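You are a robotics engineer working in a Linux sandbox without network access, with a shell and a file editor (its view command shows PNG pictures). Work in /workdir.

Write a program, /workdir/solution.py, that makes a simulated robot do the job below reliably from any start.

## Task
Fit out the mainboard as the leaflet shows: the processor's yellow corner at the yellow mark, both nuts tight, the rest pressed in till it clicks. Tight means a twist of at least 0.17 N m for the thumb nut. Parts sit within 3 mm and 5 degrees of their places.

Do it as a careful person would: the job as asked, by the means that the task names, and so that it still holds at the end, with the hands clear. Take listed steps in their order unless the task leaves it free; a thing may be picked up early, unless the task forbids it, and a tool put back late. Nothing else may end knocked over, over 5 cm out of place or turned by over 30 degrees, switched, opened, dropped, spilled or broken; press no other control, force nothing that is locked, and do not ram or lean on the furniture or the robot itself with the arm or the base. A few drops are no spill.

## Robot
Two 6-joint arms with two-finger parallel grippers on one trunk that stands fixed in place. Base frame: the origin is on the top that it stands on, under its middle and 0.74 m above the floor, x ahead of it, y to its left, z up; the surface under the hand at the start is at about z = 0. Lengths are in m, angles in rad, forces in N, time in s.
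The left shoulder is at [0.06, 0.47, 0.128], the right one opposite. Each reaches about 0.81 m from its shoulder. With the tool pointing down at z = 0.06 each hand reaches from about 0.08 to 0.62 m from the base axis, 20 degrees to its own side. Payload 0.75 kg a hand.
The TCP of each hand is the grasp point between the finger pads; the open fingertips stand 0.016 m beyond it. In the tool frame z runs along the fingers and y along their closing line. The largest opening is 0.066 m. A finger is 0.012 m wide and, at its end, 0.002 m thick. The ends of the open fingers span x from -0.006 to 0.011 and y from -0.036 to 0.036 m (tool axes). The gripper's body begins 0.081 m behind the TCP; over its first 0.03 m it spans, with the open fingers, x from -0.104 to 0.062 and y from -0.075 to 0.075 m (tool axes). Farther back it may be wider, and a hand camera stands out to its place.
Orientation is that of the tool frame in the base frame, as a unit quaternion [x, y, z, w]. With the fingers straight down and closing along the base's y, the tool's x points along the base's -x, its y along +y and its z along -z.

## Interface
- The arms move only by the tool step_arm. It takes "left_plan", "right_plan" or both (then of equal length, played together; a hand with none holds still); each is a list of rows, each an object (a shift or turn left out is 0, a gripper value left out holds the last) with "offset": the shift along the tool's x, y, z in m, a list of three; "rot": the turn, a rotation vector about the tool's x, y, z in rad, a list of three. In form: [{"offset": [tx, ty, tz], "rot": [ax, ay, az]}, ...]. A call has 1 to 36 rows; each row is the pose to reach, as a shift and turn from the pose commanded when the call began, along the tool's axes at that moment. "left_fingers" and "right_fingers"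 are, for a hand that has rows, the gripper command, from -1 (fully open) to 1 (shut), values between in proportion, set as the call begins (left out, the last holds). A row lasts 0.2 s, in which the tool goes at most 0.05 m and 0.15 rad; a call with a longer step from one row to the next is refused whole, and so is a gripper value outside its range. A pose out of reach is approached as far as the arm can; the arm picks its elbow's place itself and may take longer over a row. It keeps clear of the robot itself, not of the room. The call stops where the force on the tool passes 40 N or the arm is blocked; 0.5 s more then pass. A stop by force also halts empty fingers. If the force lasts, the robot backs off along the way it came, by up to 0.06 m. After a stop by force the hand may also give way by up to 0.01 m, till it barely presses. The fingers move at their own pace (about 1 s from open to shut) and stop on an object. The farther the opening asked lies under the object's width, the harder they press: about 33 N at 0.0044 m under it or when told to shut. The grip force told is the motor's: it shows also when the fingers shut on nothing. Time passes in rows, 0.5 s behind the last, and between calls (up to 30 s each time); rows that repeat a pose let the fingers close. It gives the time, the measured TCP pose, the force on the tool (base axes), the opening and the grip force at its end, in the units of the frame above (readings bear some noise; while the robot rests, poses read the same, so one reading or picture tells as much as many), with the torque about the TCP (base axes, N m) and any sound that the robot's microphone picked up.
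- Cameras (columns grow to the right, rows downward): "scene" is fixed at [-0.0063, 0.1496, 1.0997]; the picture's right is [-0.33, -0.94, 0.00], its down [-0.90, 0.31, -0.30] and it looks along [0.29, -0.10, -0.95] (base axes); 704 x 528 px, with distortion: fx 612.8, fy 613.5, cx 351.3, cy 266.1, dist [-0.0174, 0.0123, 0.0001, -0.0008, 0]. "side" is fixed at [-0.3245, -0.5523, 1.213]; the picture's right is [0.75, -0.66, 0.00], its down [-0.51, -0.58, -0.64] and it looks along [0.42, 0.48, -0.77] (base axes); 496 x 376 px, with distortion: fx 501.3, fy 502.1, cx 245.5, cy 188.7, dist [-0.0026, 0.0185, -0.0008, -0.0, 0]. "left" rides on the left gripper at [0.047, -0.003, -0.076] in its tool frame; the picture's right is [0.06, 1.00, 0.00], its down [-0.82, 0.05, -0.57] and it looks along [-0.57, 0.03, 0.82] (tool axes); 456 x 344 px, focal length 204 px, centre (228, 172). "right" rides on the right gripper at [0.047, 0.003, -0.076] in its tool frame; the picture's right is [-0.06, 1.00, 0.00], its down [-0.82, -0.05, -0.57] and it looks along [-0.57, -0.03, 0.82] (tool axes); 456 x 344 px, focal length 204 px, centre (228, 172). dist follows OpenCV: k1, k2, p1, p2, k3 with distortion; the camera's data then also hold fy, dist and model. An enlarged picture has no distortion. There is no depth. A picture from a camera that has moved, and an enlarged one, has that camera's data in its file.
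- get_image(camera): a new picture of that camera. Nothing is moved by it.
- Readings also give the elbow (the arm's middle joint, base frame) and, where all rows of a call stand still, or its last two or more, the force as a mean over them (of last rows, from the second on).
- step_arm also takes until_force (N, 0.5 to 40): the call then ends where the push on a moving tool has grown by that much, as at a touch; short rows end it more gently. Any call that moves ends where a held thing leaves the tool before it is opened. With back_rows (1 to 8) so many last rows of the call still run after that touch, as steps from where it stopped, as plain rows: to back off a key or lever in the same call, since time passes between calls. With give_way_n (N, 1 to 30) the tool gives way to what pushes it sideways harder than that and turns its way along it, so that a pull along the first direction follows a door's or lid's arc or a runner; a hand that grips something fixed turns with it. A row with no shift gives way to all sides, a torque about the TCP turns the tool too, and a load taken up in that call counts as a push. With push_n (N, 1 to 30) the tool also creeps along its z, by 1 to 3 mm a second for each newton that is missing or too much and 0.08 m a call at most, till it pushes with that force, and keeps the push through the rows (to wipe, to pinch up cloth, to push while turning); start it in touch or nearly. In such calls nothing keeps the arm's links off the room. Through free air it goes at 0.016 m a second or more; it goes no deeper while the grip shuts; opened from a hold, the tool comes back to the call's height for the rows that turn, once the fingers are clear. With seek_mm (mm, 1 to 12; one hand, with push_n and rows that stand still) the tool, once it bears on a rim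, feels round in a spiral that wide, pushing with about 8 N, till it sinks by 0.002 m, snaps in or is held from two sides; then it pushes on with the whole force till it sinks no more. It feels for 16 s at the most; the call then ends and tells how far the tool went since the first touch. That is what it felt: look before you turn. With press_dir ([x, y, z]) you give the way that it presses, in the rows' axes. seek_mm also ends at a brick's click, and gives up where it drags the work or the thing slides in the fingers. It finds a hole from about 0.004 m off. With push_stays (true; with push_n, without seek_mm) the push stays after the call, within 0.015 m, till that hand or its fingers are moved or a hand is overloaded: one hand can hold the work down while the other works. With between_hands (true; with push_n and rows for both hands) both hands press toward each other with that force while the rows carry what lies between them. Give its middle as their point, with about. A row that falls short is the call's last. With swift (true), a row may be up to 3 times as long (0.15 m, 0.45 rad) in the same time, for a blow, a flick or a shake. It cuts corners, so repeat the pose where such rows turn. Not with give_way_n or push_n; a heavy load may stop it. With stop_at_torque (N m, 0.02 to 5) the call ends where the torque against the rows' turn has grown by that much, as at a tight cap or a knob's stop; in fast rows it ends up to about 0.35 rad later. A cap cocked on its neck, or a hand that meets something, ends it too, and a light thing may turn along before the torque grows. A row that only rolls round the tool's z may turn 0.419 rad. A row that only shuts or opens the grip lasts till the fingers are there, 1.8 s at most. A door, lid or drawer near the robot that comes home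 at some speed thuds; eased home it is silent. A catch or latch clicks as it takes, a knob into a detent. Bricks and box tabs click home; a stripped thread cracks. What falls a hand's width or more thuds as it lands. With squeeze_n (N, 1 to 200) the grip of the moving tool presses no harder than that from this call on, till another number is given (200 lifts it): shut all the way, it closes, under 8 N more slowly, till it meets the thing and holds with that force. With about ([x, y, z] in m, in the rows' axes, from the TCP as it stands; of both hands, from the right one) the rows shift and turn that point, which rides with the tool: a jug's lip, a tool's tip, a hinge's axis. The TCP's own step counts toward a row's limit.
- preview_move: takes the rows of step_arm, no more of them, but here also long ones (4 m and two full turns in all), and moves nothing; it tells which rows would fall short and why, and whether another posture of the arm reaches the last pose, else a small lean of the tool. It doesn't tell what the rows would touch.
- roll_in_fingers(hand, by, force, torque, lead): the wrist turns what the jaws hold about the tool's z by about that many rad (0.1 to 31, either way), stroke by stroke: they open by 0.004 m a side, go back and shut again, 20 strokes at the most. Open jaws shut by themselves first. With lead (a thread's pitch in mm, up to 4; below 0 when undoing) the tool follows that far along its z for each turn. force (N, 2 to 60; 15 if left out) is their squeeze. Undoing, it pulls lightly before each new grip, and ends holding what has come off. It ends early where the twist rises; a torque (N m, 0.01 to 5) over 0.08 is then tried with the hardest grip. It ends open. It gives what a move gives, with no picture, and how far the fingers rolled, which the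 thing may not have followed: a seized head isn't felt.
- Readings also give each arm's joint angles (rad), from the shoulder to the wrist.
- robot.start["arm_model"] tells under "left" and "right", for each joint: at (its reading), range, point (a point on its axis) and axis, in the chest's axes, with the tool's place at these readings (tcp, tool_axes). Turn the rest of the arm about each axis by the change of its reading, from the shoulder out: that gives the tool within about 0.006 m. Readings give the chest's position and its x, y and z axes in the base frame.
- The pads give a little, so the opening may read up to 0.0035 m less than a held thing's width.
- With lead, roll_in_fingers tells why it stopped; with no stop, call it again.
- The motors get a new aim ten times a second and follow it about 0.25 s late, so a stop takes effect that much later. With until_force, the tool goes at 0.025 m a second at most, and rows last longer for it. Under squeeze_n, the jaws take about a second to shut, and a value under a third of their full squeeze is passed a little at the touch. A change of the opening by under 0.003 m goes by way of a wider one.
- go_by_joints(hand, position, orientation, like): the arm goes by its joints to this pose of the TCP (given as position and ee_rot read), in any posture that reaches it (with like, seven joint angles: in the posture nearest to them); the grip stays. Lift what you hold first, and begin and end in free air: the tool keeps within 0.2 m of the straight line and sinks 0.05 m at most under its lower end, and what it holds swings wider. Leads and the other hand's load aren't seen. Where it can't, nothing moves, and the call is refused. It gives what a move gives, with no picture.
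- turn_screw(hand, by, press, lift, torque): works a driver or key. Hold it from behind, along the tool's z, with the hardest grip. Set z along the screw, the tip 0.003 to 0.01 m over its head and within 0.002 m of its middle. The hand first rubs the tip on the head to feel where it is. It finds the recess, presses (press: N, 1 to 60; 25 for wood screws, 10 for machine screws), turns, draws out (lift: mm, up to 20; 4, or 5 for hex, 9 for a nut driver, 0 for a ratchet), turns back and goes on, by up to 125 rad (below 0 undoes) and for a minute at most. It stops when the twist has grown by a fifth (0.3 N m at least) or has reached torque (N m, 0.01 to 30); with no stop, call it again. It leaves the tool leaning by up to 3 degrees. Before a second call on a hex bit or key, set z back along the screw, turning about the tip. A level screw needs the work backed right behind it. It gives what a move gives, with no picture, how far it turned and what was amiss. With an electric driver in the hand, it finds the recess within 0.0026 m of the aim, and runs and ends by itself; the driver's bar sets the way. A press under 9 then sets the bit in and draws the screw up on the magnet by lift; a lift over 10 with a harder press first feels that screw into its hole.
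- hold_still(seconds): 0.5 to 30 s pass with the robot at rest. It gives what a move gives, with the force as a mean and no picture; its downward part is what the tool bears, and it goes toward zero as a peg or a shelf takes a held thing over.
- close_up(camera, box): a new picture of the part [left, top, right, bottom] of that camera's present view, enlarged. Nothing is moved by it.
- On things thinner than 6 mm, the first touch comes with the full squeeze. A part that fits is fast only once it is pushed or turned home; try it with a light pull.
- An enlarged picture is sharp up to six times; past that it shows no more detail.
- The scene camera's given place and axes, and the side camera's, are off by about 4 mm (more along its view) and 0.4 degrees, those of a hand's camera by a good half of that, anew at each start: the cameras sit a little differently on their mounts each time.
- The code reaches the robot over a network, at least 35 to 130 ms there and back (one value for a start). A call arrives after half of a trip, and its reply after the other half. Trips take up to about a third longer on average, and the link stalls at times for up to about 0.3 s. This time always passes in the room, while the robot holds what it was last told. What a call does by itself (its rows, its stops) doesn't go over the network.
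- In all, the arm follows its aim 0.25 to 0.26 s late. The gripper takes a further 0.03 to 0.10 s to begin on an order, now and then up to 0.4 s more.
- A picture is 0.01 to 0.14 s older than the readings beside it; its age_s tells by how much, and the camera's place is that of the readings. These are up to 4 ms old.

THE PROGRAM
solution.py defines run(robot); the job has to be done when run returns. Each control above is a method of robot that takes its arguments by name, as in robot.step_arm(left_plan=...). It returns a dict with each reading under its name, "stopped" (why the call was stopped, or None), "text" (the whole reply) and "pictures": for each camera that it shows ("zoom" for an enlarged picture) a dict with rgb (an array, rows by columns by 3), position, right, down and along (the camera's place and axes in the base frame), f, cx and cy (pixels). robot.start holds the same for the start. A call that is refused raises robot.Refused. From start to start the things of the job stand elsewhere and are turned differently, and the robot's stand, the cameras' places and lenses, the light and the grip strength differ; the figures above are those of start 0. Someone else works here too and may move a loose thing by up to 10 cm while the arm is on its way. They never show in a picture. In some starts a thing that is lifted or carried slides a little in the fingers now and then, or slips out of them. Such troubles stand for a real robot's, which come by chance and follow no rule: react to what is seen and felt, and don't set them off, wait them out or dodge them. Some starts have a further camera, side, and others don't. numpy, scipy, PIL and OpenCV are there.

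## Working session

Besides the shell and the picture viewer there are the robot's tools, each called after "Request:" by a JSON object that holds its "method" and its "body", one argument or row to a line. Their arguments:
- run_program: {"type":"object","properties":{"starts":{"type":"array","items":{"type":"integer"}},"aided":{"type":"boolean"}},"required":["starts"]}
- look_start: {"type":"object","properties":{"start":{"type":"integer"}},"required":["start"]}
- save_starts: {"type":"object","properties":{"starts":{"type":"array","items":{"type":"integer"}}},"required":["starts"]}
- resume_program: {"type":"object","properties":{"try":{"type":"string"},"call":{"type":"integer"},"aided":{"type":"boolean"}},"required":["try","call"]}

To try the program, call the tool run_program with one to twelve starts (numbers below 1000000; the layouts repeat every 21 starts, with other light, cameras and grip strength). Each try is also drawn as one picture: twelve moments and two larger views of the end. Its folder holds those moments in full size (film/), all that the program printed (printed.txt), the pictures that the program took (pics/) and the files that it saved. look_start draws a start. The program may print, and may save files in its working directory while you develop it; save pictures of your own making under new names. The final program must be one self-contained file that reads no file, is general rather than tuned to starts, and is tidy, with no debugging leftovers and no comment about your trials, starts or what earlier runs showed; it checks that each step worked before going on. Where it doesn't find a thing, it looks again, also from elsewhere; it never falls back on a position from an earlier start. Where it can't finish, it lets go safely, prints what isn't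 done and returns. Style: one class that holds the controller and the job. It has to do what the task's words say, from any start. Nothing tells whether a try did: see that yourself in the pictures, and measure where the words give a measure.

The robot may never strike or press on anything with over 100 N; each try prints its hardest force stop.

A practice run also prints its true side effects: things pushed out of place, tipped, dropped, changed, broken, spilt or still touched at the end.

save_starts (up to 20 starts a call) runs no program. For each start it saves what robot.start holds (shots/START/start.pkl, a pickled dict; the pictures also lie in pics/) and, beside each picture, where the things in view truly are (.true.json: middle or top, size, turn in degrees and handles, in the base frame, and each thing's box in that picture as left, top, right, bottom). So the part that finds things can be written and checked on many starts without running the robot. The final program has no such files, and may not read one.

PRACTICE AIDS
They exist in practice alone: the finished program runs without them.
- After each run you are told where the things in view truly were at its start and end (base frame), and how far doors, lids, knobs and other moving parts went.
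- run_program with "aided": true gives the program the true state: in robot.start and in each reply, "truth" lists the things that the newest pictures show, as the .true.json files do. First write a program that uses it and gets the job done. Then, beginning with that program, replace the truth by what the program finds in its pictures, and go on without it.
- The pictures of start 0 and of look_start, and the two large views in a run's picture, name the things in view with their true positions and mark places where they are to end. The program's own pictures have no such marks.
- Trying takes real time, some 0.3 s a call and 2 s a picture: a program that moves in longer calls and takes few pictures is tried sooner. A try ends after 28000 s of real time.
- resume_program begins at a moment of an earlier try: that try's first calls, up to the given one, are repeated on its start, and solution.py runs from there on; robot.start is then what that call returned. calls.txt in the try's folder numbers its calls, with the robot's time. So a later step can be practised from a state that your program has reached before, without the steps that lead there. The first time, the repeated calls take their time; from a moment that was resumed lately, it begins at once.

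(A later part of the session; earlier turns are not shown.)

```bash
cd /workdir; cat src/a_geometry.py src/b_models.py
```

```text
import collections
import functools
import itertools

import cv2
import numpy as np
from scipy.spatial.transform import Rotation

MM = 1e-3
DEG = np.pi / 180
UP = np.array([0.0, 0.0, 1.0])


# ---------------------------------------------------------------- rigid poses

def turn(vector):
    return Rotation.from_rotvec(vector).as_matrix()


def pose(position=(0, 0, 0), rotation=np.eye(3)):
    T = np.zeros(np.broadcast_shapes(np.shape(position)[:-1], np.shape(rotation)[:-2]) + (4, 4))
    T[..., :3, 3], T[..., :3, :3], T[..., 3, 3] = position, rotation, 1
    return T


def flat_pose(x, y, z=0.0, yaw=0.0):
    return pose((x, y, z), turn(UP * yaw))


def inv(T):
    back = np.swapaxes(T[..., :3, :3], -1, -2)
    return pose(-(back @ T[..., :3, 3:])[..., 0], back)


def apply(T, points):
    return np.asarray(points) @ T[:3, :3].T + T[:3, 3]


def shifted(T, vector):
    return pose(T[..., :3, 3] + vector, T[..., :3, :3])


def nudged(T, step):
    """The pose shifted by step[:3] and turned about its own origin by step[3:], in the outer axes."""
    return pose(T[..., :3, 3] + step[..., :3], turn(step[..., 3:]) @ T[..., :3, :3])


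def gap(A, B):
    """The step for which nudged(B, step) is A."""
    angle = Rotation.from_matrix(A[..., :3, :3] @ np.swapaxes(B[..., :3, :3], -1, -2)).as_rotvec()
    return np.concatenate([A[..., :3, 3] - B[..., :3, 3], angle], -1)


def lever(arm):
    """The matrix that turns a step at one point of a rigid body into the step at a point `arm` farther on."""
    return np.block([[np.eye(3), np.cross(np.eye(3), arm).T], [np.zeros((3, 3)), np.eye(3)]])


def yaw_of(T):
    return np.arctan2(T[1, 0], T[0, 0])


def norm(v):
    return np.linalg.norm(v, axis=-1)


# ---------------------------------------------------------------- shapes

# Colour as seen beside a table of brightness 200, and how far the log of the brightness may stray.
COLOURS = {
    "table": ((200, 200, 200), 0.3), "white": ((190, 190, 190), 0.5), "metal": ((125, 125, 125), 0.65),
    "black": ((44, 44, 45), 0.5), "foam": ((62, 62, 68), 0.45), "blue": ((44, 70, 111), 0.35),
    "gold": ((135, 107, 39), 0.55), "yellow": ((205, 168, 38), 0.55), "orange": ((190, 96, 36), 0.6),
    "red": ((85, 15, 12), 0.65), "green": ((28, 110, 46), 0.55), "moss": ((42, 88, 56), 0.5),
    "purple": ((85, 44, 128), 0.55), "copper": ((125, 84, 52), 0.5), "pins": ((96, 80, 44), 0.5),
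    "bore": ((48, 30, 8), 0.7), "navy": ((14, 17, 25), 0.55), "mirror": ((27, 46, 76), 0.5),
    "hidden": ((0, 0, 0), 9.0),
}
COLOUR_ID = {name: i for i, name in enumerate(COLOURS)}
TABLE, HIDDEN = COLOUR_ID["table"], COLOUR_ID["hidden"]


def prism(outline, z0, z1, colour, smooth=False):
    outline = np.asarray(outline, float)
    return np.c_[outline, np.full(len(outline), z0)], np.c_[outline, np.full(len(outline), z1)], colour, smooth


def slab(x0, x1, y0, y1, z0, z1, colour):
    return prism([(x0, y0), (x1, y0), (x1, y1), (x0, y1)], z0, z1, colour)


def block(x, y, width, depth, z0, z1, colour):
    return slab(x - width / 2, x + width / 2, y - depth / 2, y + depth / 2, z0, z1, colour)


def disc(x, y, radius, z0, z1, colour, sides=16):
    a = np.arange(sides) * 2 * np.pi / sides
    r = radius * (1 + 3.3 / sides ** 2)
    return prism(np.c_[x + r * np.cos(a), y + r * np.sin(a)], z0, z1, colour, True)


def taper(lower, upper):
    """A solid that runs from the bottom outline of one prism to the top outline of another."""
    return lower[0], upper[1], lower[2], lower[3]


class Shape:
    """A rigid thing made of convex solids, given in mm. A colour "a/b" is a on top and b on the sides."""

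    def __init__(self, solids):
        corners, planes, self.first, edges, colours = [], [], [], [], []
        for low, high, colour, smooth in solids:
            n, v, p = len(low), len(corners), len(planes)
            low, high = low * MM, high * MM
            corners += [*low, *high]
            sides = np.cross(np.roll(low, -1, 0) - low, high - low)
            normals = np.vstack([sides / norm(sides)[:, None], -UP, UP])
            planes += list(np.c_[normals, np.sum(normals * np.vstack([low, low[0], high[0]]), 1)])
            self.first.append(p)
            top, _, side = colour.partition("/")
            colours += [COLOUR_ID[side or top]] * (n + 1) + [COLOUR_ID[top]]
            for i in range(n):
                j = (i + 1) % n
                edges += [(v + i, v + j, p + i, p + n, 0), (v + n + i, v + n + j, p + i, p + n + 1, 0),
                          (v + j, v + n + j, p + i, p + j, smooth)]
        self.solids = solids
        self.corners, self.planes = np.array(corners), np.array(planes)
        self.edges, self.colours = np.array(edges, int), np.array(colours)
        self.last = self.first[1:] + [len(planes)]
        self.bounds = np.array([(np.vstack(s[:2]).min(0), np.vstack(s[:2]).max(0)) for s in solids]) * MM
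        self.low, self.high = self.corners.min(0), self.corners.max(0)
        self.middle = (self.low + self.high) / 2

    def cast(self, origin, rays):
        """How far along each ray the shape is first met, and on which of its planes."""
        far, which = np.full(len(rays), np.inf), np.zeros(len(rays), int)
        towards = self.bounds.mean(1) - origin
        reach = norm(self.bounds[:, 1] - self.bounds[:, 0]) / 2
        near = (towards @ (rays / norm(rays)[:, None]).T) ** 2 > (norm(towards) ** 2 - reach ** 2)[:, None]
        room = self.planes[:, 3] - self.planes[:, :3] @ origin
        for mask, a, b in zip(near, self.first, self.last):
            i = np.flatnonzero(mask)
            if not len(i):
                continue
            slope = rays[i] @ self.planes[a:b, :3].T + 1e-12
            t = room[a:b] / slope
            enter = np.where(slope < 0, t, -np.inf)
            start = enter.max(1)
            hit = (start < np.where(slope > 0, t, np.inf).min(1)) & (start > 0) & (start < far[i])
            far[i[hit]], which[i[hit]] = start[hit], a + enter[hit].argmax(1)
        return far, which

    def distance(self, points, limit):
        """The least distance from the points to the shape (a lower bound), or the limit if that is less."""
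        points = points[np.all((points > self.low - limit) & (points < self.high + limit), 1)]
        if len(points):
            boxed = norm(np.maximum(np.maximum(self.bounds[:, 0] - points[:, None],
                                               points[:, None] - self.bounds[:, 1]), 0))
            for k in np.flatnonzero(boxed.min(0) < limit):
                near = boxed[:, k] < limit
                planes = self.planes[self.first[k]:self.last[k]]
                beyond = (points[near] @ planes[:, :3].T - planes[:, 3]).max(1)
                limit = np.where(beyond > 0, np.maximum(beyond, boxed[near, k]), beyond).min(initial=limit)
        return limit

    def skin(self, spacing):
        """Points on the sides of the solids, at most `spacing` mm apart."""
        points = []
        for low, high, _, _ in self.solids:
            for share in np.linspace(0, 1, 2 + int(norm(high - low).max() / spacing)):
                ring = low + (high - low) * share
                for a, b in zip(ring, np.roll(ring, -1, 0)):
                    points += list(np.linspace(a, b, 1 + int(norm(b - a) / spacing), endpoint=False))
        return np.array(points) * MM


def cast(things, origin, rays):
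    """Distance, colour, normal and number of what each ray meets first among (shape, pose) pairs."""
    far, colour = np.full(len(rays), np.inf), np.full(len(rays), TABLE)
    normal, number = np.zeros((len(rays), 3)), np.full(len(rays), -1)
    for k, (shape, T) in enumerate(things):
        t, which = shape.cast(apply(inv(T), origin), rays @ T[:3, :3])
        hit = t < far
        far[hit], colour[hit], number[hit] = t[hit], shape.colours[which[hit]], k
        normal[hit] = shape.planes[which[hit], :3] @ T[:3, :3].T
    return far, colour, normal, number


# ---------------------------------------------------------------- the kit (mm)

SIDES = (-1, 1)


def board_solids():
    """The board on its rig; x and y run as on the leaflet's view from above."""
    solids = [block(0, 0, 200, 200, 0, 7.6, "white/metal"), block(0, 0, 180, 180, 18.4, 20, "blue"),
              block(-22, 22, 44.1, 44.1, 20, 22.8, "black/navy"), block(-22, 22, 34.9, 34.9, 22.8, 22.9, "pins"),
              prism([(-54, -10), (-44.9, -10), (-54, -0.9)], 20, 20.1, "yellow"),
              block(37, -69, 19.8, 19.8, 20, 21.8, "black/navy"),
              block(73, -68, 16.7, 9.3, 20, 33, "metal/mirror"), block(73, -68, 14.4, 7, 33, 33.05, "navy"),
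              block(21, -30, 4.8, 4.8, 20, 22.3, "white/metal"), disc(21, -30, 1, 22.3, 27.2, "gold", 6)]
    solids += [block(-80, y, 19.8, 20.8, 20, 35.6, "metal/mirror") for y in (5, 32, 59)]
    solids += [block(x, 18, 8.7, 135.7, 20, 26.9, "black/navy") for x in (45, 75)]
    solids += [block(-36, y, 87.7, 8.7, 20, 26.9, "black/navy") for y in (-48, -76)]
    for a in SIDES:
        solids += [disc(84 * a, 84 * b, 3.1, 20, 21.1, "metal", 12) for b in SIDES]
        solids += [disc(-22 + a * (11.5 + 7.5 * k), 81.1, 2.85, 20, 25.6, "metal/mirror", 8) for k in range(4)]
        solids += [block(-22 + 21.05 * a, 22, 2, 44.1, 22.8, 25.7, "black/navy")]
        solids += [block(-22 + 15.5 * b, 22 + 21.05 * a, 13.1, 2, 22.8, 25.7, "black/navy") for b in SIDES]
        solids += [disc(-22, 22 + 43 * a, 5.4, 20, 30.6, "metal/mirror"),
                   disc(-22, 22 + 43 * a, 2.4, 30.6, 51.5, "metal", 12)]
    return solids


BOARD = Shape(board_solids())
HOLDER = Shape([block(0, 0, 119.8, 223.8, 0.6, 16, "foam"), block(46, 30, 13, 5.5, 16, 16.05, "navy")]
               + [block(0, y, 84, 3.25, 16, 16.05, "navy") for y in (-60, -100)]
               + [block(x, 30, 3.25, 132, 16, 16.05, "navy") for x in (-30, 10)])
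REST = Shape([block(0, 0, 32, 24, -14, 0, "copper")])
PROCESSOR = Shape([block(0, 0, 37.6, 37.6, 0, 1.3, "moss"), block(0, 0, 29.9, 29.9, 1.3, 6, "metal"),
                   prism([(-14.9, -14.9), (-5.3, -14.9), (-14.9, -5.3)], 6, 6.05, "yellow")])
COOLER = Shape([block(0, 0, 52, 51.7, 4.5, 9.5, "copper"), block(0, 0, 52, 51.7, 9.5, 36.5, "metal"),
                block(0, 0, 21.6, 104, 2.8, 5, "metal")]
               + [disc(0, 43 * a, 3.3, 5, 5.05, "metal", 12) for a in SIDES]
               + [disc(20 * a, 20 * b, 1.4, 36.5, 42.7, "metal", 6) for a in SIDES for b in SIDES])
NUT = Shape([disc(0, 0, 12.05, 5.4, 15.8, "gold", 24), disc(0, 0, 9, 0, 5.4, "gold"),
             disc(0, 0, 2.82, 15.8, 15.85, "bore", 12)])
PITCH, THREAD = 0.7 * MM, 4.05 * MM
FAN = Shape([block(0, 0, 49.8, 49.8, 0.1, 14.9, "black"), disc(0, 0, 9.75, 14.9, 15, "orange")]
            + [disc(20 * a, 20 * b, 2.3, 14.9, 14.95, "navy", 10) for a in SIDES for b in SIDES])
BEEPER = Shape([disc(0, 0, 6.92, 0, 12.5, "black", 20), disc(0, 0, 4.5, 12.5, 13.05, "white/black"),
                disc(0, 0, 1.08, 13.05, 13.1, "black", 8)])
SINK = Shape([block(0, 0, 27.9, 27.9, 0.2, 2.2, "black"), block(0, 0, 27.9, 27.9, 2.2, 4.7, "gold")]
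             + [block((k - 3.5) * 3.79, 0, 1.47, 27.9, 4.7, 16.9, "gold") for k in range(8)])
MEMORY = Shape([block(0, 0, 132.8, 6.8, 6.3, 36, "red"), slab(-61.2, -47.2, -3.5, 3.5, 10, 36.1, "white"),
                block(0, 0, 128, 1.3, 0, 6.3, "gold")]
               + [block(20.25 + 7.03 * k, 0, 2.1, 7.2, 27.7, 36.2, "black") for k in range(6)])
STICK = Shape([block(0, 0, 17.8, 7.8, 12, 47, "yellow"), block(0, 0, 12, 4.5, 0, 12, "metal")])


def card_shape(board, shroud, port):
    return Shape([slab(-46, 46, -0.6, 0.6, 6, 50, board), slab(-27.9, 43.9, -4, 4, 6.3, 47.9, shroud),
                  slab(-47.2, -46, -8, 8, 8, 56, "metal"), slab(-46, -30, -5.9, 5.9, 20.1, 36, port),
                  slab(-40, -8.4, -0.6, 0.6, 0, 6, "gold"), slab(-5.4, 40, -0.6, 0.6, 0, 6, "gold")])


NETWORK_CARD, SOUND_CARD = card_shape("moss", "green", "metal"), card_shape("purple", "purple", "black")

ARM_BASE = Shape([disc(0, 0, 108, 0, 22, "hidden"), disc(0, 0, 85, 22, 175, "hidden")])
POLE = Shape([disc(0, 0, 48, 0, 30, "hidden"), disc(0, 0, 20, 30, 500, "hidden")])
LEAFLET = Shape([taper(block(0, 0, 193, 420, 0, 0, "hidden"), block(42, 0, 8, 420, 270, 270, "hidden"))])

# Places on a leaflet's face (sideways and up the sheet) that are printed on, and that are blank.
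PRINTED = ([(100 * a + u, 42 + w) for a in SIDES for u, w in ((0, 0), (22, 0), (-22, 0), (0, 20), (0, -18))]
           + [(u, w) for u in (-150, -50, 50, 150) for w in (125, 215)])
BLANK = ([(a * u, w) for a in SIDES for u in (25, 175) for w in (15, 42, 65)]
         + [(a * 205, w) for a in SIDES for w in (42, 125, 215)] + [(u, 285) for u in (-60, -120, -180)])

# Cross-sections of a finger in tool axes: z, the span in x, and the span in y beyond half the opening.
FINGER = [(-72, -20, 20, 7, 27), (-50, -28, 28, 6.7, 26), (-23, -18, 16.5, 4, 15), (16, -3, 6.5, 0, 1.5)]
HAND_BODY = Shape([slab(-18, 21, -75, 75, -98, -72, "hidden"), slab(40, 62, -12, 12, -96, -70, "hidden"),
                   slab(-112, 30, -26, 26, -138, -93, "hidden"), slab(-27, 27, -35, 35, -225, -138, "hidden")])


def fingers(opening, grow=0.0):
    solids, half = [], opening / MM / 2
    for side in SIDES:
        cuts = [slab(x0 - grow, x1 + grow, *sorted((side * (half + y0 - grow), side * (half + y1 + grow))),
                     z + grow * (z > 0), z + grow * (z > 0), "hidden") for z, x0, x1, y0, y1 in FINGER]
        solids += [taper(a, b) for a, b in zip(cuts, cuts[1:])]
    return Shape(solids)


@functools.lru_cache(maxsize=None)
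def cached_skin(opening, spacing):
    return np.vstack([fingers(opening * MM).skin(spacing), HAND_BODY.skin(3 * spacing)])


def hand_skin(opening, spacing):
    return cached_skin(round(opening / MM), spacing)
```

```bash
cd /workdir; cat src/c_vision.py src/c_whole.py
```

```text
# ---------------------------------------------------------------- pictures

def tone(rgb):
    """Chroma and log brightness of white-balanced colours."""
    lifted = rgb + 7.0
    total = lifted.sum(-1)
    return lifted / total[..., None] - 1 / 3, np.log(total / 3)


CHROMA, BRIGHTNESS = tone(np.array([c for c, _ in COLOURS.values()], float))
STRAY = np.array([s for _, s in COLOURS.values()])


def chroma_misfit(chroma, colour):
    """Squared, scaled distance of a chroma from that of a colour, which may be paler or deeper."""
    wanted = CHROMA[colour]
    size = np.sum(wanted * wanted, -1)
    depth = np.clip(np.sum(chroma * wanted, -1) / (size + 1e-9), 0.55, 1.5)
    return np.sum((chroma - depth[..., None] * wanted) ** 2, -1) / (0.035 ** 2 + 0.03 * size)


def tint_of(rgb):
    """The colour cast of a picture, from its bright, nearly grey pixels."""
    pixels = rgb.reshape(-1, 3)[::7] + 1.0
    total = pixels.sum(1)
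    grey = (total > np.percentile(total, 60)) & (pixels.max(1) < 250)
    grey &= abs(pixels / total[:, None] - 1 / 3).max(1) < 0.07
    tint = np.median(pixels[grey], 0) if grey.any() else np.ones(3)
    return tint / tint.mean()


class View:
    """A picture with its camera. The camera's z looks ahead, its x to the right and its y down."""

    def __init__(self, picture, tint=(1, 1, 1)):
        self.rgb = picture["rgb"].astype(np.float32) / np.float32(tint)
        self.size = np.array(self.rgb.shape[1::-1])
        self.f, self.centre = picture["f"], np.array([picture["cx"], picture["cy"]])
        axes = np.array([picture["right"], picture["down"], picture["along"]]).T
        self.pose = pose(picture["position"], Rotation.from_matrix(axes).as_matrix())

    def project(self, points):
        local = apply(inv(self.pose), points)
        return self.centre + self.f * local[..., :2] / np.maximum(local[..., 2:], 1e-4)

    def rays(self, pixels):
        flat = (np.asarray(pixels) - self.centre) / self.f
        return np.concatenate([flat, np.ones_like(flat[..., :1])], -1) @ self.pose[:3, :3].T

    def on_level(self, pixels, z):
        rays = self.rays(pixels)
        return self.pose[:3, 3] + rays * (z - self.pose[2, 3]) / np.minimum(rays[..., 2:], -1e-6)

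    def holds(self, pixels, margin=0):
        return np.all((pixels >= margin) & (pixels <= self.size - margin), -1)

    def sample(self, pixels):
        at = (pixels - 0.5).astype(np.float32)
        return cv2.remap(self.rgb, at[..., 0], at[..., 1], cv2.INTER_LINEAR, borderMode=cv2.BORDER_REPLICATE)


class Outline:
    """Points on the edges of a thing that a view should show, with the colours on both sides."""

    def __init__(self, view, shape, T, others=(), spacing=5.0):
        eye = view.pose[:3, 3]
        facing = shape.planes[:, :3] @ apply(inv(T), eye) > shape.planes[:, 3]
        front = facing[shape.edges[:, 2]].astype(int) + facing[shape.edges[:, 3]]
        edges = shape.edges[(front == 1) | ((front == 2) & (shape.edges[:, 4] == 0))]
        ends = apply(T, shape.corners)[edges[:, :2]]
        depth = np.maximum(apply(inv(view.pose), ends)[..., 2].min(1), 0.03)
        length = np.minimum(norm(np.diff(view.project(ends), axis=1)[:, 0]),
                            view.f * norm(ends[:, 1] - ends[:, 0]) / depth)
        count = np.floor(length / spacing + np.arange(len(edges)) * 0.618 % 1).astype(int)
        edge = np.repeat(np.arange(len(edges)), count)
        share = (np.arange(len(edge)) - np.repeat(np.cumsum(count) - count, count) + 0.5) / count[edge]
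        along = (ends[:, 1] - ends[:, 0])[edge]
        points = ends[edge, 0] + along * share[:, None]
        pixels = view.project(points)
        keep = view.holds(pixels, 4)
        edge, share, along, points, pixels = (a[keep] for a in (edge, share, along, points, pixels))
        tangent = view.project(points + along * 1e-3) - pixels
        across = tangent[:, ::-1] * (1, -1) / (norm(tangent)[:, None] + 1e-12)
        rays = np.vstack([points - eye, view.rays(pixels - 1.3 * across), view.rays(pixels + 1.3 * across)])
        far, colour, normal, _ = (a.reshape(3, len(points), *a.shape[1:])
                                  for a in cast([(shape, T), *others], eye, rays))
        crease = colour[1] == colour[2]
        keep = ((far[0] > 1 - 0.3 * MM / norm(points - eye)) & (colour[1:] != HIDDEN).all(0)
                & ~(crease & (np.sum(normal[1] * normal[2], 1) > 0.7)))
        a, b = (shape.planes[edges[edge[keep], k], :3] @ T[:3, :3].T for k in (2, 3))
        self.view, self.outward = view, (a + b) / (1 + np.sum(a * b, 1, keepdims=True))
        self.ends, self.share = edges[edge[keep], :2], share[keep]
        self.points, self.pixels, self.across = points[keep], pixels[keep], across[keep]
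        self.sides = colour[1:, keep]
        contrast = (norm(CHROMA[self.sides[0]] - CHROMA[self.sides[1]]) / 0.1
                    + abs(BRIGHTNESS[self.sides[0]] - BRIGHTNESS[self.sides[1]]))
        self.weight = np.clip(contrast, 0.25, 1)

    def search(self, reach, most=4):
        """The best colour steps across each point: their offsets in pixels and how well they suit."""
        steps = np.arange(-reach - 3, reach + 4)
        line = self.pixels[:, None] + steps[:, None] * self.across[:, None]
        tangent = self.across[:, None, ::-1] * (1, -1)
        rgb = sum(self.view.sample(line + k * tangent) for k in (-2, -1, 0, 1, 2)) / 5
        slope = norm(rgb[:, 2:] - rgb[:, :-2])
        before, here, after = slope[:, 1:-3], slope[:, 2:-2], slope[:, 3:-1]
        chroma, bright = tone(rgb)
        a, b = self.sides[:, :, None]
        hue = (np.exp(-0.5 * chroma_misfit(chroma[:, 1:-5], a)) + 0.1) * \
              (np.exp(-0.5 * chroma_misfit(chroma[:, 5:-1], b)) + 0.1) / 1.21
        step = bright[:, 5:-1] - bright[:, 1:-5] - BRIGHTNESS[b] + BRIGHTNESS[a]
        shade = np.exp(-0.5 * step ** 2 / (STRAY[a] ** 2 + STRAY[b] ** 2))
        faint = 8 + 0.12 * rgb[:, 3:-3].mean(2)
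        merit = hue * shade * here ** 2 / (here ** 2 + faint ** 2) * ((here > before) & (here >= after))
        offset = steps[3:-3] + 0.5 * (before - after) / np.minimum(before - 2 * here + after, -1e-6)
        best = np.argsort(-merit, 1)[:, :most]
        merit = np.take_along_axis(merit, best, 1)
        return np.where(merit > 0, np.take_along_axis(offset, best, 1), 0), merit

    def slopes(self):
        """Pixels across the edge for each metre that a point moves."""
        local = apply(inv(self.view.pose), self.points)
        inner = np.c_[self.across, -np.sum(self.across * local[:, :2], 1) / local[:, 2]]
        return (self.view.f / local[:, 2:] * inner) @ self.view.pose[:3, :3].T


class Fit:
    """The pose of a thing that best explains its edges in some views, near a guess.

    spread holds, as columns, the steps of one standard deviation that the guess may be off by.
    Two more unknowns let all solids be a little larger or smaller, and bright areas bleed into dark ones.
    score is the share of the expected edges that were found; covariance tells what is left unsure.
    """

    SWELL, BLEED = 0.2 * MM, 0.3

    def __init__(self, views, shape, guess, spread, others=(), tries=400):
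        self.pose, self.score, self.count, self.covariance = guess, 0.0, 0, spread @ spread.T
        random = np.random.RandomState(0)
        spread = np.c_[spread, np.zeros((6, 2))]
        self.state = state = np.zeros(spread.shape[1])
        for stage in range(4):
            wide = stage < 2 and tries > 0
            slopes, offsets, merits, weights = [], [], [], []
            for view in views:
                outline = Outline(view, shape, self.pose, others, 8.0 if wide else 4.0)
                if not len(outline.points):
                    continue
                across = outline.slopes()
                slope = np.c_[across, np.cross(outline.points - self.pose[:3, 3], across)] @ spread
                slope[:, -2] = self.SWELL * np.sum(across * outline.outward, 1)
                slope[:, -1] = self.BLEED * np.clip(np.subtract(*BRIGHTNESS[outline.sides]), -1, 1)
                reach = int(np.clip(2.5 * np.percentile(norm(slope), 80) / (1 + 2 * stage), 5, 45)) if wide else 4
                offset, merit = outline.search(reach, 6 if wide else 2)
                slopes.append(slope), offsets.append(offset), merits.append(merit), weights.append(outline.weight)
            if sum(map(len, slopes)) < 8:
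                self.score = 0.0
                return
            self.slope, self.offset, self.merit, self.weight = map(np.concatenate, (slopes, offsets, merits, weights))
            self.offset += (self.slope[:, :-2] @ state[:-2])[:, None]
            self.trust = min(0.35, 60 / self.weight.sum())
            starts, blurs = state[None], (1.2, 0.8, 0.6, 0.6)
            if wide:
                blur = float(np.clip(np.percentile(norm(self.slope), 80) / (3 + 6 * stage), 1.5, 6))
                starts = state + np.vstack([0 * state, random.randn(tries, len(state)) / (1 + 2 * stage)])
                starts = starts[np.r_[0, np.argsort(-self.likelihood(starts, blur))[:14]]]
                blurs = np.geomspace(blur, 1.0, 8)
            for blur in blurs:
                starts, firmness = self.improve(starts, blur)
            best = np.argmax(self.likelihood(starts, blur))
            state = starts[best]
            self.pose = nudged(guess, spread @ state)
        self.covariance = spread @ np.linalg.inv(firmness[best]) @ spread.T
        self.count = self.weight.sum()
        self.score = np.minimum(2 * self.pulls(state[None], 0.9)[1].max(2)[0], 1) @ self.weight / self.count
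        self.state = state

    def pulls(self, states, blur):
        miss = self.offset - (states @ self.slope.T)[:, :, None]
        return miss, self.merit * np.exp(-0.5 * (miss / blur) ** 2)

    def likelihood(self, states, blur):
        found = np.log(0.08 + self.pulls(states, blur)[1].sum(2)) @ self.weight
        return self.trust * found - 0.5 * np.sum(states ** 2, 1)

    def improve(self, states, blur):
        miss, pull = self.pulls(states, blur)
        pull = pull / (0.08 + pull.sum(2, keepdims=True)) * (self.weight * self.trust / blur ** 2)[:, None]
        firmness = np.eye(states.shape[1]) + (self.slope.T * pull.sum(2)[:, None]) @ self.slope
        force = np.sum(pull * miss, 2) @ self.slope - states
        return states + np.linalg.solve(firmness, force[..., None])[..., 0], firmness


def spread(shift, angle, rise=None, lean=None):
    """Standard deviations (mm, degrees) of a pose: sideways, in yaw, in height and in tilt."""
    rise, lean = shift if rise is None else rise, angle if lean is None else lean
    return np.diag([shift * MM, shift * MM, rise * MM, lean * DEG, lean * DEG, angle * DEG])


def locate(view, shape, guess, doubt, others, tries):
    """A fit in one view that puts little trust in how large the thing looks."""
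    slack = np.r_[0.5 * MM / (shape.high - shape.low).max() * (apply(guess, shape.middle) - view.pose[:3, 3]), 0, 0, 0]
    fit = Fit([view], shape, guess, np.c_[doubt, slack], others, tries)
    fit.pose = nudged(fit.pose, -slack * fit.state[doubt.shape[1]])
    return fit


def hue_match(view, shape, T, others):
    """How well the picture has the shape's hues where the shape should show; each hue counts by the root of its area."""
    corners = np.clip(view.project(apply(T, shape.corners)), 0, view.size)
    pixels = np.stack(np.meshgrid(*np.linspace(corners.min(0), corners.max(0), 40).T), -1)
    _, colour, _, number = cast([(shape, T), *others], view.pose[:3, 3], view.rays(pixels.reshape(-1, 2)))
    chroma, colour = tone(view.sample(pixels).reshape(-1, 3)[number == 0])[0], colour[number == 0]
    counts = np.bincount(colour, minlength=len(COLOURS))
    weight = (0.25 + np.minimum(norm(CHROMA) / 0.1, 1))[colour] / np.sqrt(counts[colour])
    return weight @ np.exp(-0.25 * chroma_misfit(chroma, colour)) / (weight.sum() + 1e-9)


class Chart:
    """The table as one camera shows it, drawn from above, with how well each cell suits each colour.

    The first view is the camera's whole picture, and the others are enlarged parts of it.
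    """

    AREA, LEVEL, CELL = np.array([(0.0, -0.3), (0.68, 0.6)]), 12 * MM, 2 * MM

    def __init__(self, views):
        self.views, self.eye = views, views[0].pose[:3, 3]
        points = self.grid(self.CELL / 2)
        pixels = views[0].project(points)
        whole, seen = views[0].sample(pixels), views[0].holds(pixels)
        rgb, best = whole.copy(), np.zeros(seen.shape)
        for view in views[1:]:
            pixels = view.project(points)
            margin = np.minimum(pixels, view.size - pixels).min(-1)
            if (margin > best).any():
                tile = view.sample(pixels)[margin > best]
                rgb[margin > best] = tile * np.median((whole[margin > best] + 1) / (tile + 1))
                best = np.maximum(best, margin)
        pixels = rgb[seen][::5]
        rgb *= 200 / np.median(pixels[pixels.sum(1) > np.median(pixels.sum(1))], 0)
        chroma, bright = tone(rgb)
        busy = cv2.GaussianBlur(abs(bright - cv2.GaussianBlur(bright, None, 2)), None, 2)
        plain = np.exp(-0.5 * chroma_misfit(chroma, TABLE) - (busy / 0.05) ** 2) * (bright > np.log(90))
        coarse = functools.partial(cv2.resize, dsize=None, fx=0.5, fy=0.5, interpolation=cv2.INTER_AREA)
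        self.suits = [coarse(np.float32(np.exp(-0.5 * (chroma_misfit(chroma, c) + ((bright - BRIGHTNESS[c]) / STRAY[c]) ** 2))
                                        * (1 - plain) * seen)) for c in range(HIDDEN)]
        self.covered = coarse(np.float32((1 - plain) * seen))
        self.points = self.grid(self.CELL)
        self.middle = self.points[coarse(np.float32(seen)) > 0].mean(0)

    @classmethod
    def grid(cls, step):
        axes = [np.arange(low + step / 2, high, step) for low, high in cls.AREA.T]
        return np.stack(np.meshgrid(*axes, cls.LEVEL, indexing="ij"), -1)[:, :, 0]

    def view_of(self, shape, T):
        """The enlarged view that shows a thing best."""
        corners = apply(T, shape.corners)
        return max(self.views[1:] or self.views,
                   key=lambda view: np.minimum(view.project(corners), view.size - view.project(corners)).min())

    def hidden_by(self, things):
        """The cells that show one of these (shape, pose) pairs."""
        mask = np.zeros(self.covered.shape, np.uint8)
        for shape, T in things:
            for low, high, _, _ in shape.solids:
                corners = self.views[0].on_level(self.views[0].project(apply(T, np.vstack([low, high]) * MM)), self.LEVEL)
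                cells = np.clip((corners[:, 1::-1] - self.AREA[0, ::-1]) / self.CELL, -9999, 9999).astype(np.int32)
                cv2.fillConvexPoly(mask, cv2.convexHull(cells), 1)
        return mask > 0

    def candidates(self, shape, poses, count, barred):
        """The places that look most like the shape in one of these poses about the origin, each as (likeness, pose)."""
        likeness = []
        for T in poses:
            T = shifted(T, self.middle * (1, 1, 0))
            corners = self.views[0].on_level(self.views[0].project(apply(T, shape.corners)), self.LEVEL)
            half = int(abs(corners - self.middle).max() / self.CELL) + 4
            cells = np.stack(np.meshgrid(*[np.arange(-half, half + 1)] * 2, 0, indexing="ij"), -1) * self.CELL
            _, colour, _, number = cast([(shape, T)], self.eye, cells.reshape(-1, 3) + self.middle - self.eye)
            colour, inside = colour.reshape(cells.shape[:2]), number.reshape(cells.shape[:2]) == 0
            ring = (cv2.dilate(np.uint8(inside), np.ones((7, 7))) > cv2.dilate(np.uint8(inside), np.ones((3, 3))))
            areas = np.bincount(colour[inside], minlength=len(COLOURS))
            weight = np.sqrt(areas) * (areas > 0.02 * areas.sum()) * (0.5 + np.minimum(norm(CHROMA) / 0.1, 1))
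            likeness.append(sum(cv2.filter2D(self.suits[c], -1, weight[c] / weight.sum()
                                             * ((colour == c) / areas[c] - 0.6 * ring / ring.sum()))
                                for c in np.flatnonzero(weight)))
        best, which, found = np.where(barred, -1, np.max(likeness, 0)), np.argmax(likeness, 0), []
        for _ in range(count):
            cell = np.unravel_index(best.argmax(), best.shape)
            found.append((best[cell], shifted(poses[which[cell]], self.points[cell] * (1, 1, 0))))
            best[norm(self.points - self.points[cell]) < 0.35 * norm(shape.high - shape.low)] = -1
        return found

    def leaflets(self):
        """The poses of the leaflets that stand at the far side of the table."""
        view = self.views[0]
        bright = cv2.GaussianBlur(view.rgb.min(2), None, 2)
        places = np.array([(-88 + 0.454 * w, u, 0.891 * w) for u, w in PRINTED + BLANK]) * MM
        feet = np.stack(np.meshgrid(np.arange(0.45, 0.8, 0.005), np.arange(-0.6, 0.5, 0.005), 0), -1).reshape(-1, 3)
        yaws, scores = np.arange(-20, 21, 2) * DEG, []
        for yaw in yaws:
            pixels = view.project(feet[:, None] + places @ turn(UP * yaw).T)
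            at = np.float32(pixels - 0.5)
            values, inside = cv2.remap(bright, at[..., 0], at[..., 1], cv2.INTER_LINEAR), view.holds(pixels)
            paper = np.sum(values * inside * (np.arange(len(places)) >= len(PRINTED)), 1, keepdims=True) \
                / (inside[:, len(PRINTED):].sum(1, keepdims=True) + 1e-9) + 1
            printed, blank = np.split(values / paper, [len(PRINTED)], 1)
            marks = np.c_[np.clip((0.9 - printed) / 0.3, -1, 1), np.clip(1 - abs(blank - 1) / 0.15, -1, 1)]
            scores.append(np.minimum(*(part.mean(1) for part in np.split(marks * inside, [len(PRINTED)], 1))))
        scores, found = np.array(scores), []
        while scores.max() > 0.3 and len(found) < 2:
            near = abs(feet[:, 1] - feet[scores.max(0).argmax(), 1])
            weight = np.maximum(scores - scores.max() + 0.12, 0) * (near < 0.03)
            found.append(flat_pose(*weight.sum(0) @ feet / weight.sum(), weight.sum(1) @ yaws / weight.sum()))
            scores[:, near < 0.42] = 0
        return found
```

```bash
cd /workdir; cat src/d_arm.py src/e_parts.py src/f_motion.py
```

```text
# ---------------------------------------------------------------- arms

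class Arm:
    """The kinematics of one arm, and what has been learnt of the errors in its readings.

    Angles are those that the readings imply. The errors are a shift of the base (3), offsets of the
    joints (6) and a step of the camera on its mount (6); they are fitted to sightings of the board.
    """

    DOUBT = np.r_[12 * MM, 12 * MM, 7 * MM, 0.035, 0.012, 0.012, 0.08, 0.04, 0.04, [2.7 * MM] * 3, [0.3 * DEG] * 3]
    NOISE = np.diag([0.6 * MM] * 3 + [0.15 * DEG] * 3) ** 2
    PLAY = np.array([0.005, 0.0095, 0.0055, 0.001, 0.001, 0.004])
    SAG = np.array([[-7, -2, -4, -12, -8, -10], [7, 32, 24, 12, 8, 10]]) * 1e-3
    STIFFNESS = np.array([60, 250, 240, 42, 60, 20])

    def __init__(self, hand, start):
        self.hand, model = hand, start["arm_model"][hand]
        T, points, limits = pose(start["chest position"]), [], []
        for at, span, point, axis in zip(*(np.array(model[key]) for key in ("at", "range", "point", "axis"))):
            if span[1] > span[0]:
                points.append(apply(T, point))
                limits.append(np.sort(span * np.sign(np.sum(T[:3, :3] @ axis))))
                T = T @ pose(point, turn(-at * axis / norm(axis))) @ pose(-point)
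        self.shoulder, self.upper = points[1], (points[2] - points[1]) * (1, 0, 1)
        self.forearm, self.palm = norm(points[4] - points[2]), norm(apply(T, model["tcp"]) - points[4])
        self.low, self.high = np.array(limits).T
        self.errors, self.covariance, self.sightings = np.zeros(15), np.diag(self.DOUBT ** 2), []
        self.read(start)
        self.lens = View(start["pictures"][hand])
        self.mount = inv(self.forward(self.angles)) @ self.lens.pose
        self.sag = self.SAG.mean(0)
        self.aim = self.angles - self.sag
        self.load, self.grasp, self.jolted, self.calibrated = None, None, False, False

    def read(self, reply):
        rotation = Rotation.from_quat(reply[self.hand + "_ee_rot"]).as_matrix()
        self.angles = self.inverse(pose(reply[self.hand + "_position"], rotation))
        self.opening, self.squeeze = reply[self.hand + "_opening"], reply[self.hand + "_grip_force"]
        self.force = np.array(reply.get(self.hand + "_mean force", reply[self.hand + "_force"]))
        self.twist = reply[self.hand + "_torque"] @ -rotation[:, 2]

    def elbow(self, angles):
        return self.shoulder + Rotation.from_euler("ZY", angles[..., :2]).as_matrix() @ self.upper

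    def forward(self, angles):
        forearm = Rotation.from_euler("ZY", np.stack([angles[..., 0], angles[..., 1] + angles[..., 2]], -1))
        rotation = (forearm * Rotation.from_euler("ZYZ", angles[..., 3:])).as_matrix()
        return pose(self.elbow(angles) + self.forearm * forearm.apply(UP) + self.palm * rotation[..., 2], rotation)

    def inverse(self, T):
        """The angles with the elbow up and the wrist bent forward; out of reach, the elbow passes its limit."""
        wrist = T[..., :3, 3] - self.palm * T[..., :3, 2] - self.shoulder
        upper, lean, length = norm(self.upper), np.arctan2(self.upper[0], self.upper[2]), norm(wrist)
        bend = np.arccos(np.clip((length ** 2 - upper ** 2 - self.forearm ** 2) / (2 * upper * self.forearm), -1, 1))
        waist = np.arctan2(wrist[..., 1], wrist[..., 0])
        pitch = (np.arctan2(norm(wrist[..., :2]), wrist[..., 2])
                 - np.arctan2(self.forearm * np.sin(bend), upper + self.forearm * np.cos(bend)))
        forearm = Rotation.from_euler("ZY", np.stack([waist, pitch + bend], -1)).as_matrix()
        R = np.swapaxes(forearm, -1, -2) @ T[..., :3, :3]
        return np.stack([waist, pitch - lean, bend + lean, np.arctan2(R[..., 1, 2], R[..., 0, 2]),
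                         np.arccos(np.clip(R[..., 2, 2], -1, 1)), np.arctan2(R[..., 2, 1], -R[..., 2, 0])], -1)

    def tool(self, angles=None, errors=None):
        """Where the tool truly is."""
        angles, errors = self.angles if angles is None else angles, self.errors if errors is None else errors
        return shifted(self.forward(angles + errors[3:9]), errors[:3])

    def camera(self, angles=None, errors=None):
        errors = self.errors if errors is None else errors
        return self.tool(angles, errors) @ nudged(self.mount, errors[9:])

    def view(self):
        self.lens.pose = self.camera()
        return self.lens

    def solve(self, T):
        """The angles that bring the tool truly to T."""
        return self.inverse(shifted(T, -self.errors[:3])) - self.errors[3:9]

    def straight(self, start, goal):
        """The angles along a straight way of the tool."""
        step = gap(goal, start)
        return self.solve(nudged(start, np.linspace(0, step, 2 + int(norm(step[:3]) / 0.01 + norm(step[3:]) / 0.05))[1:]))

    def rising(self, T, height):
        """The angles on the way straight up from T to this height, as far as the arm goes."""
        path = self.solve(shifted(T, UP * np.arange(0, max(height - T[2, 3], 1e-6), 0.01)[:, None]))
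        return path[:1 + np.cumprod(self.room(path[1:]) > 0.03).sum()] if len(path) > 1 else path

    def aims(self, path, wrench):
        """The commands for a list of angles: each joint is led by its play and by what it yields to the wrench."""
        recent = path[1:] - path[np.maximum(np.arange(1, len(path)) - 3, 0)]
        return path[1:] - self.sag + self.PLAY * np.clip(recent / 0.002, -1, 1) + self.give(wrench)

    def give(self, wrench):
        """How far the commands must lead the joints for the tool to push with this wrench."""
        return wrench @ gap(self.forward(self.angles + 1e-6 * np.eye(6)), self.forward(self.angles)).T / 1e-6 / self.STIFFNESS

    def room(self, angles):
        """How far (rad) the angles stay inside the range in which the arm moves well."""
        low = np.maximum(self.low, [-2.0, -1.5, 0.5, -2.2, 0.3, -3.0])
        both = np.stack([angles, angles + self.errors[3:9]])
        return np.minimum(both - low, np.minimum(self.high, [2.0, 1.2, 2.9, 2.2, 2.2, 3.0]) - both).min((0, -1))

    def slopes(self, angles):
        here = self.camera(angles)
        return np.stack([gap(self.camera(angles, self.errors + 1e-6 * e), here) for e in np.eye(15)], -1) / 1e-6

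    def camera_doubt(self, angles):
        slopes = self.slopes(angles)
        return slopes @ self.covariance @ slopes.T + self.NOISE

    def learn(self, angles, camera, covariance):
        """Takes in that the camera was found at this pose, and fits the errors anew."""
        self.sightings.append((angles, camera, np.linalg.inv(covariance + self.NOISE)))
        angles, cameras, firmness = map(np.array, zip(*self.sightings))
        for step in range(4):
            miss, slopes = gap(cameras, self.camera(angles)), self.slopes(angles)
            weight = 1 / (1 + (step > 1) * np.einsum("ni,nij,nj->n", miss, firmness, miss) / 20)
            pull = np.einsum("n,nik,nij->nkj", weight, slopes, firmness)
            self.covariance = np.linalg.inv(np.diag(self.DOUBT ** -2.0) + (pull @ slopes).sum(0))
            self.errors = self.errors + self.covariance @ (np.einsum("nkj,nj->k", pull, miss)
                                                           - self.errors / self.DOUBT ** 2)


# ---------------------------------------------------------------- things and the ways to hold them

TIP = np.array([1.75, 0, 16]) * MM
WIDEST = 66 * MM


class Thing:
    def __init__(self, name, shape, T=None):
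        self.name, self.shape, self.pose = name, shape, T


class Part(Thing):
    """A part of the kit. Its seat on the board is x, y, z (mm) and yaw (degrees); it fits in `turns` equal turns.

    `rim` is the height over the seat at which a part rests that has missed it, and `force` is what makes it click.
    `grasps` serve to put it in, `thumbs` to press on its top, and `flats` to take it when it lies on its side.
    """

    def __init__(self, name, shape, seat, turns, grasps, rim, force=0, thumbs=(), flats=()):
        super().__init__(name, shape)
        self.seats = [flat_pose(*np.array(seat[:3]) * MM, (seat[3] + 360 * k / turns) * DEG) for k in range(turns)]
        self.grasps, self.thumbs, self.flats = grasps, thumbs, flats
        self.rim, self.force = rim * MM, force
        self.seat, self.stand = None, None
        self.skin = shape.skin(8)
        self.surroundings = np.array(list(itertools.product(*zip(shape.low - 12 * MM, shape.high + 12 * MM))))


Grasp = collections.namedtuple("Grasp", "tool width cost")
X, Y = np.eye(3)[:2]


def pinch(place, axis, width, leans=(0, 0), out=UP):
    """The ways to put the fingertips at this place (mm) of a part, coming from `out` and leaning about the axis."""
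    grasps = []
    for angle in np.arange(leans[0], leans[1] + 1, 6) * DEG:
        along = turn(axis * angle) @ -out
        for closing in (axis, -axis):
            R = np.array([np.cross(closing, along), closing, along]).T
            cost = abs(angle) / 0.3 + norm(np.array(place[:2])) / 20
            grasps.append(Grasp(pose(np.array(place) * MM - R @ TIP, R), width * MM, cost))
    return grasps


def all_round(height, width, ways, lean=0):
    axes = [turn(UP * np.pi * k / ways) @ X for k in range(ways)]
    return [grasp for axis in axes for grasp in pinch((0, 0, height), axis, width, (-lean, lean))]


def flatways(places, depth, height):
    """The ways to take a flat part across its height when it lies on either face."""
    return [grasp for x in places for side in SIDES
            for grasp in pinch((x, -depth * side, height / 2), UP, height, (-30, 30), side * Y)]


def kit():
    """The parts in the order of the leaflet."""
    nut = 12, all_round(10.5, 24, 6), 17.5
    memory = (1, [grasp for x in (0, -15, 15) for grasp in pinch((x, 0, 20), Y, 6.7, (-42, 42))], 6.2, 32,
              pinch((0, 0, 36), X, 66, (-6, 6)), flatways((-44, -22, 0, 22, 44), 2.6, 36))
    card = (1, [grasp for x in (0, 12, -12) for grasp in pinch((x, 0, 27), Y, 8, (-42, 42))], 6.2, 34,
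            pinch((0, 0, 50), X, 66, (-6, 6)), flatways((-32, -16, 0, 16, 32), 5, 50))
    sink = ([grasp for y in (0, -7, 7) for grasp in pinch((0, y, 11.5), X, 27.9, (-42, 42))]
            + [grasp for x in (-9, 9) for grasp in pinch((x, 0, 11.5), Y, 27.9, (-12, 12))])
    stick = pinch((0, 0, 30), Y, 7.2, (-42, 42)) + pinch((0, 0, 30), X, 17, (-54, 54))
    return [
        Part("processor", PROCESSOR, (-22, 22, 23, 0), 1, pinch((0, 0, 2.8), Y, 30, (-6, 6)), 2.7),
        Part("cooler", COOLER, (-22, 22, 29, 0), 2, all_round(22, 52, 2, 30), 19.5),
        Part("first nut", NUT, (-22, 65, 34, 0), *nut),
        Part("second nut", NUT, (-22, -21, 34, 0), *nut),
        Part("beeper", BEEPER, (21, -30, 22.5, 0), 12, all_round(4, 13.6, 6, 18), 4.7, 18, all_round(13, 4, 6)),
        Part("fan", FAN, (-22, 22, 65.5, 0), 4, all_round(4, 49.8, 2, 18), 6, 26, all_round(15, 46, 2)),
        Part("first memory module", MEMORY, (45, 18, 20.7, 90), *memory),
        Part("second memory module", MEMORY, (75, 18, 20.7, 90), *memory),
        Part("network card", NETWORK_CARD, (-36, -48, 20.7, 0), *card),
        Part("sound card", SOUND_CARD, (-36, -76, 20.7, 0), *card),
        Part("heat sink", SINK, (37, -69, 20.2, 0), 2, sink, 1.6, 22, pinch((0, 0, 17), Y, 16)),
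        Part("boot stick", STICK, (73, -68, 22.5, 0), 2, stick, 10.5, 30, pinch((0, 0, 47), X, 9, (-6, 6))),
    ]


# ---------------------------------------------------------------- the job

class Trouble(Exception):
    """A step did not work out."""


class Job:
    """Controls the robot and fits out the mainboard."""

    def __init__(self, robot):
        self.robot = robot
        self.left, self.right = Arm("left", robot.start), Arm("right", robot.start)
        self.tints = {name: tint_of(picture["rgb"]) for name, picture in robot.start["pictures"].items()}
        self.board, self.parts = Thing("board", BOARD), kit()
        self.fixtures = [Thing("base", ARM_BASE, flat_pose(*arm.shoulder[:2])) for arm in (self.left, self.right)]
        self.clicks, self.random = 0, np.random.RandomState(0)

    # ------------------------------------------------------------ moving

    def call(self, control, **arguments):
        reply = getattr(self.robot, control)(**arguments)
        self.left.read(reply), self.right.read(reply)
        self.clicks += "snap" in reply["text"] or "click" in reply["text"]
        return reply

    def send(self, arm, aims, opening=None, **options):
        """One call that commands these angles, row by row."""
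        steps = gap(inv(arm.forward(arm.aim)) @ arm.forward(np.array(aims)), np.eye(4))
        options[arm.hand + "_plan"] = [{"offset": list(step[:3]), "rot": list(step[3:])} for step in steps]
        if opening is not None:
            options[arm.hand + "_fingers"] = float(np.clip(1 - 2 * opening / WIDEST, -1, 1))
        arm.aim = aims[-1]
        return self.call("step_arm", **options)

    def play(self, arm, aims, **options):
        """Commands any number of rows. Returns why the arm stopped short, if it did."""
        aims = list(np.linspace(arm.aim, aims[0], 2 + int(abs(aims[0] - arm.aim).max() / 0.025))[1:-1]) + list(aims)
        for first in range(0, len(aims), 36):
            reply = self.send(arm, aims[first:first + 36], **options)
            stopped = reply["stopped"] or ("out of reach" in reply["text"] and "out of reach")
            if stopped:
                arm.aim = arm.angles
                return stopped
        return None

    def follow(self, arm, path, pace=1.0, rest=1, wrench=None, **options):
        """Runs through a list of angles, in free air or pushing with a wrench. Returns why it stopped short, if so."""
        path = np.vstack([arm.angles, path])
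        steps = gap(arm.forward(path[1:]), arm.forward(path[:-1]))
        length = np.r_[0, np.cumsum(np.maximum(norm(steps[:, :3]) / 0.034, norm(steps[:, 3:]) / 0.11) + 1e-6)]
        marks = np.linspace(0, length[-1], 2 + int(length[-1] / pace))
        path = np.stack([np.interp(marks, length, joint) for joint in path.T], 1)
        aims = list(arm.aims(path, np.zeros(6) if wrench is None else wrench))
        stopped = self.play(arm, aims + aims[-1:] * (rest + (length[-1] > 1)), **options)
        if wrench is None and not stopped:
            arm.sag = np.clip(arm.sag + (arm.angles - path[-1]) * np.clip(length[-1] / 3, 0.4, 0.9), *arm.SAG)
        return stopped

    def line(self, arm, goal, pace=1.0, **options):
        return self.follow(arm, arm.straight(arm.tool(), goal), pace, **options)

    def push(self, arm, goal, force, sway):
        """Leans on the goal with a downward force (N), which sways once round an ellipse to overcome friction."""
        aim = arm.aims(np.array([arm.angles, arm.solve(goal)]), np.zeros(6))[0]
        angles = np.arange(6) * np.pi / 3
        forces = np.vstack([np.c_[np.sin(angles), np.cos(angles)] @ sway, np.zeros((2, 3))]) - force * UP
        return self.play(arm, aim + arm.give(np.c_[forces, np.cross(goal[:3, :3] @ TIP, forces)]))

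    def ease(self, arm):
        """Stops pushing."""
        self.follow(arm, [arm.angles], wrench=np.zeros(6))

    def settle(self, arm, goal, within=0.7 * MM, tries=3):
        """Corrects in free air till the fingertips are at their goal."""
        for _ in range(tries):
            miss = gap(goal @ pose(TIP), arm.tool() @ pose(TIP))
            if norm(miss[:3]) < within and norm(miss[3:]) < within / (60 * MM):
                break
            self.line(arm, goal)

    def grip(self, arm, opening, **options):
        rows = 2 + int(abs(opening - arm.opening) / (12 * MM))
        return self.send(arm, [arm.aim] * rows, opening, **options)

    def route(self, arm, goal, opening=None):
        """A clear way to the goal: straight up, over in an arch and straight down."""
        share = np.linspace(0, 1, 32)[1:-1, None]
        for lean, bend in ((0, 0), (0.12, 0), (0.25, 0.15), (0.4, 0.35), (0.45, 0.15), (0.7, 0.6), (0.8, 0.3)):
            for height in (0, 0.11, 0.15, 0.2):
                up, down = (arm.rising(T, height) for T in (arm.tool(), goal))
                over = up[-1] + (down[-1] - up[-1]) * share
                over += np.sin(np.pi * share) ** 0.7 * (0, -lean, bend, 0, lean - bend, 0)
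                over[:, 4] = np.minimum(over[:, 4], 2.1 + abs(np.cos(np.pi * share[:, 0])))
                path = np.vstack([up, over, down[::-1]])
                if self.is_clear(arm, path, opening):
                    return path
        raise Trouble("no clear way for the arm")

    def travel(self, arm, goal, opening=None):
        if self.follow(arm, self.route(arm, goal, opening), opening=opening):
            raise Trouble("the arm was stopped on its way")

    def park(self, arm):
        """Takes the hand out of the way of the work and of the scene camera."""
        side = np.sign(arm.shoulder[1])
        self.travel(arm, pose((0.2, 0.6 * side, 0.3), turn(UP * 0.75 * side) @ turn((0, np.pi, 0))))

    # ------------------------------------------------------------ keeping clear

    def things(self, *without):
        held = (self.left.load, self.right.load)
        return [thing for thing in [self.board] + self.fixtures + self.parts
                if thing.pose is not None and thing not in without + held]

    def clearance(self, points, limit, *without):
        """How far the points keep from the table and the things on it, up to a limit."""
        limit = min(limit, points[:, 2].min())
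        low, high = points.min(0), points.max(0)
        for thing in self.things(*without):
            middle = apply(thing.pose, thing.shape.middle)
            if norm(np.clip(middle, low, high) - middle) < norm(thing.shape.high - thing.shape.middle) + limit:
                limit = thing.shape.distance(apply(inv(thing.pose), points), limit)
        return limit

    def is_clear(self, arm, path, opening=None):
        """Whether the hand and its load keep well away from everything, and no closer than at the ends."""
        if arm.room(path).min() < min(0, arm.room(path[0])):
            return False
        points = hand_skin(max(arm.opening, opening or 0), 15)
        if arm.load:
            points = np.vstack([points, apply(arm.grasp, arm.load.skin)])
        tools = arm.tool(path)
        ends = [self.clearance(apply(tools[k], points), 0.03) - 2 * MM for k in (0, -1)]
        for T in tools[1:-1]:
            wanted = min(0.03, *(end + 0.4 * norm(T[:2, 3] - tools[k][:2, 3]) for end, k in zip(ends, (0, -1))))
            if self.clearance(apply(T, points), wanted) < wanted:
                return False
        return True
```

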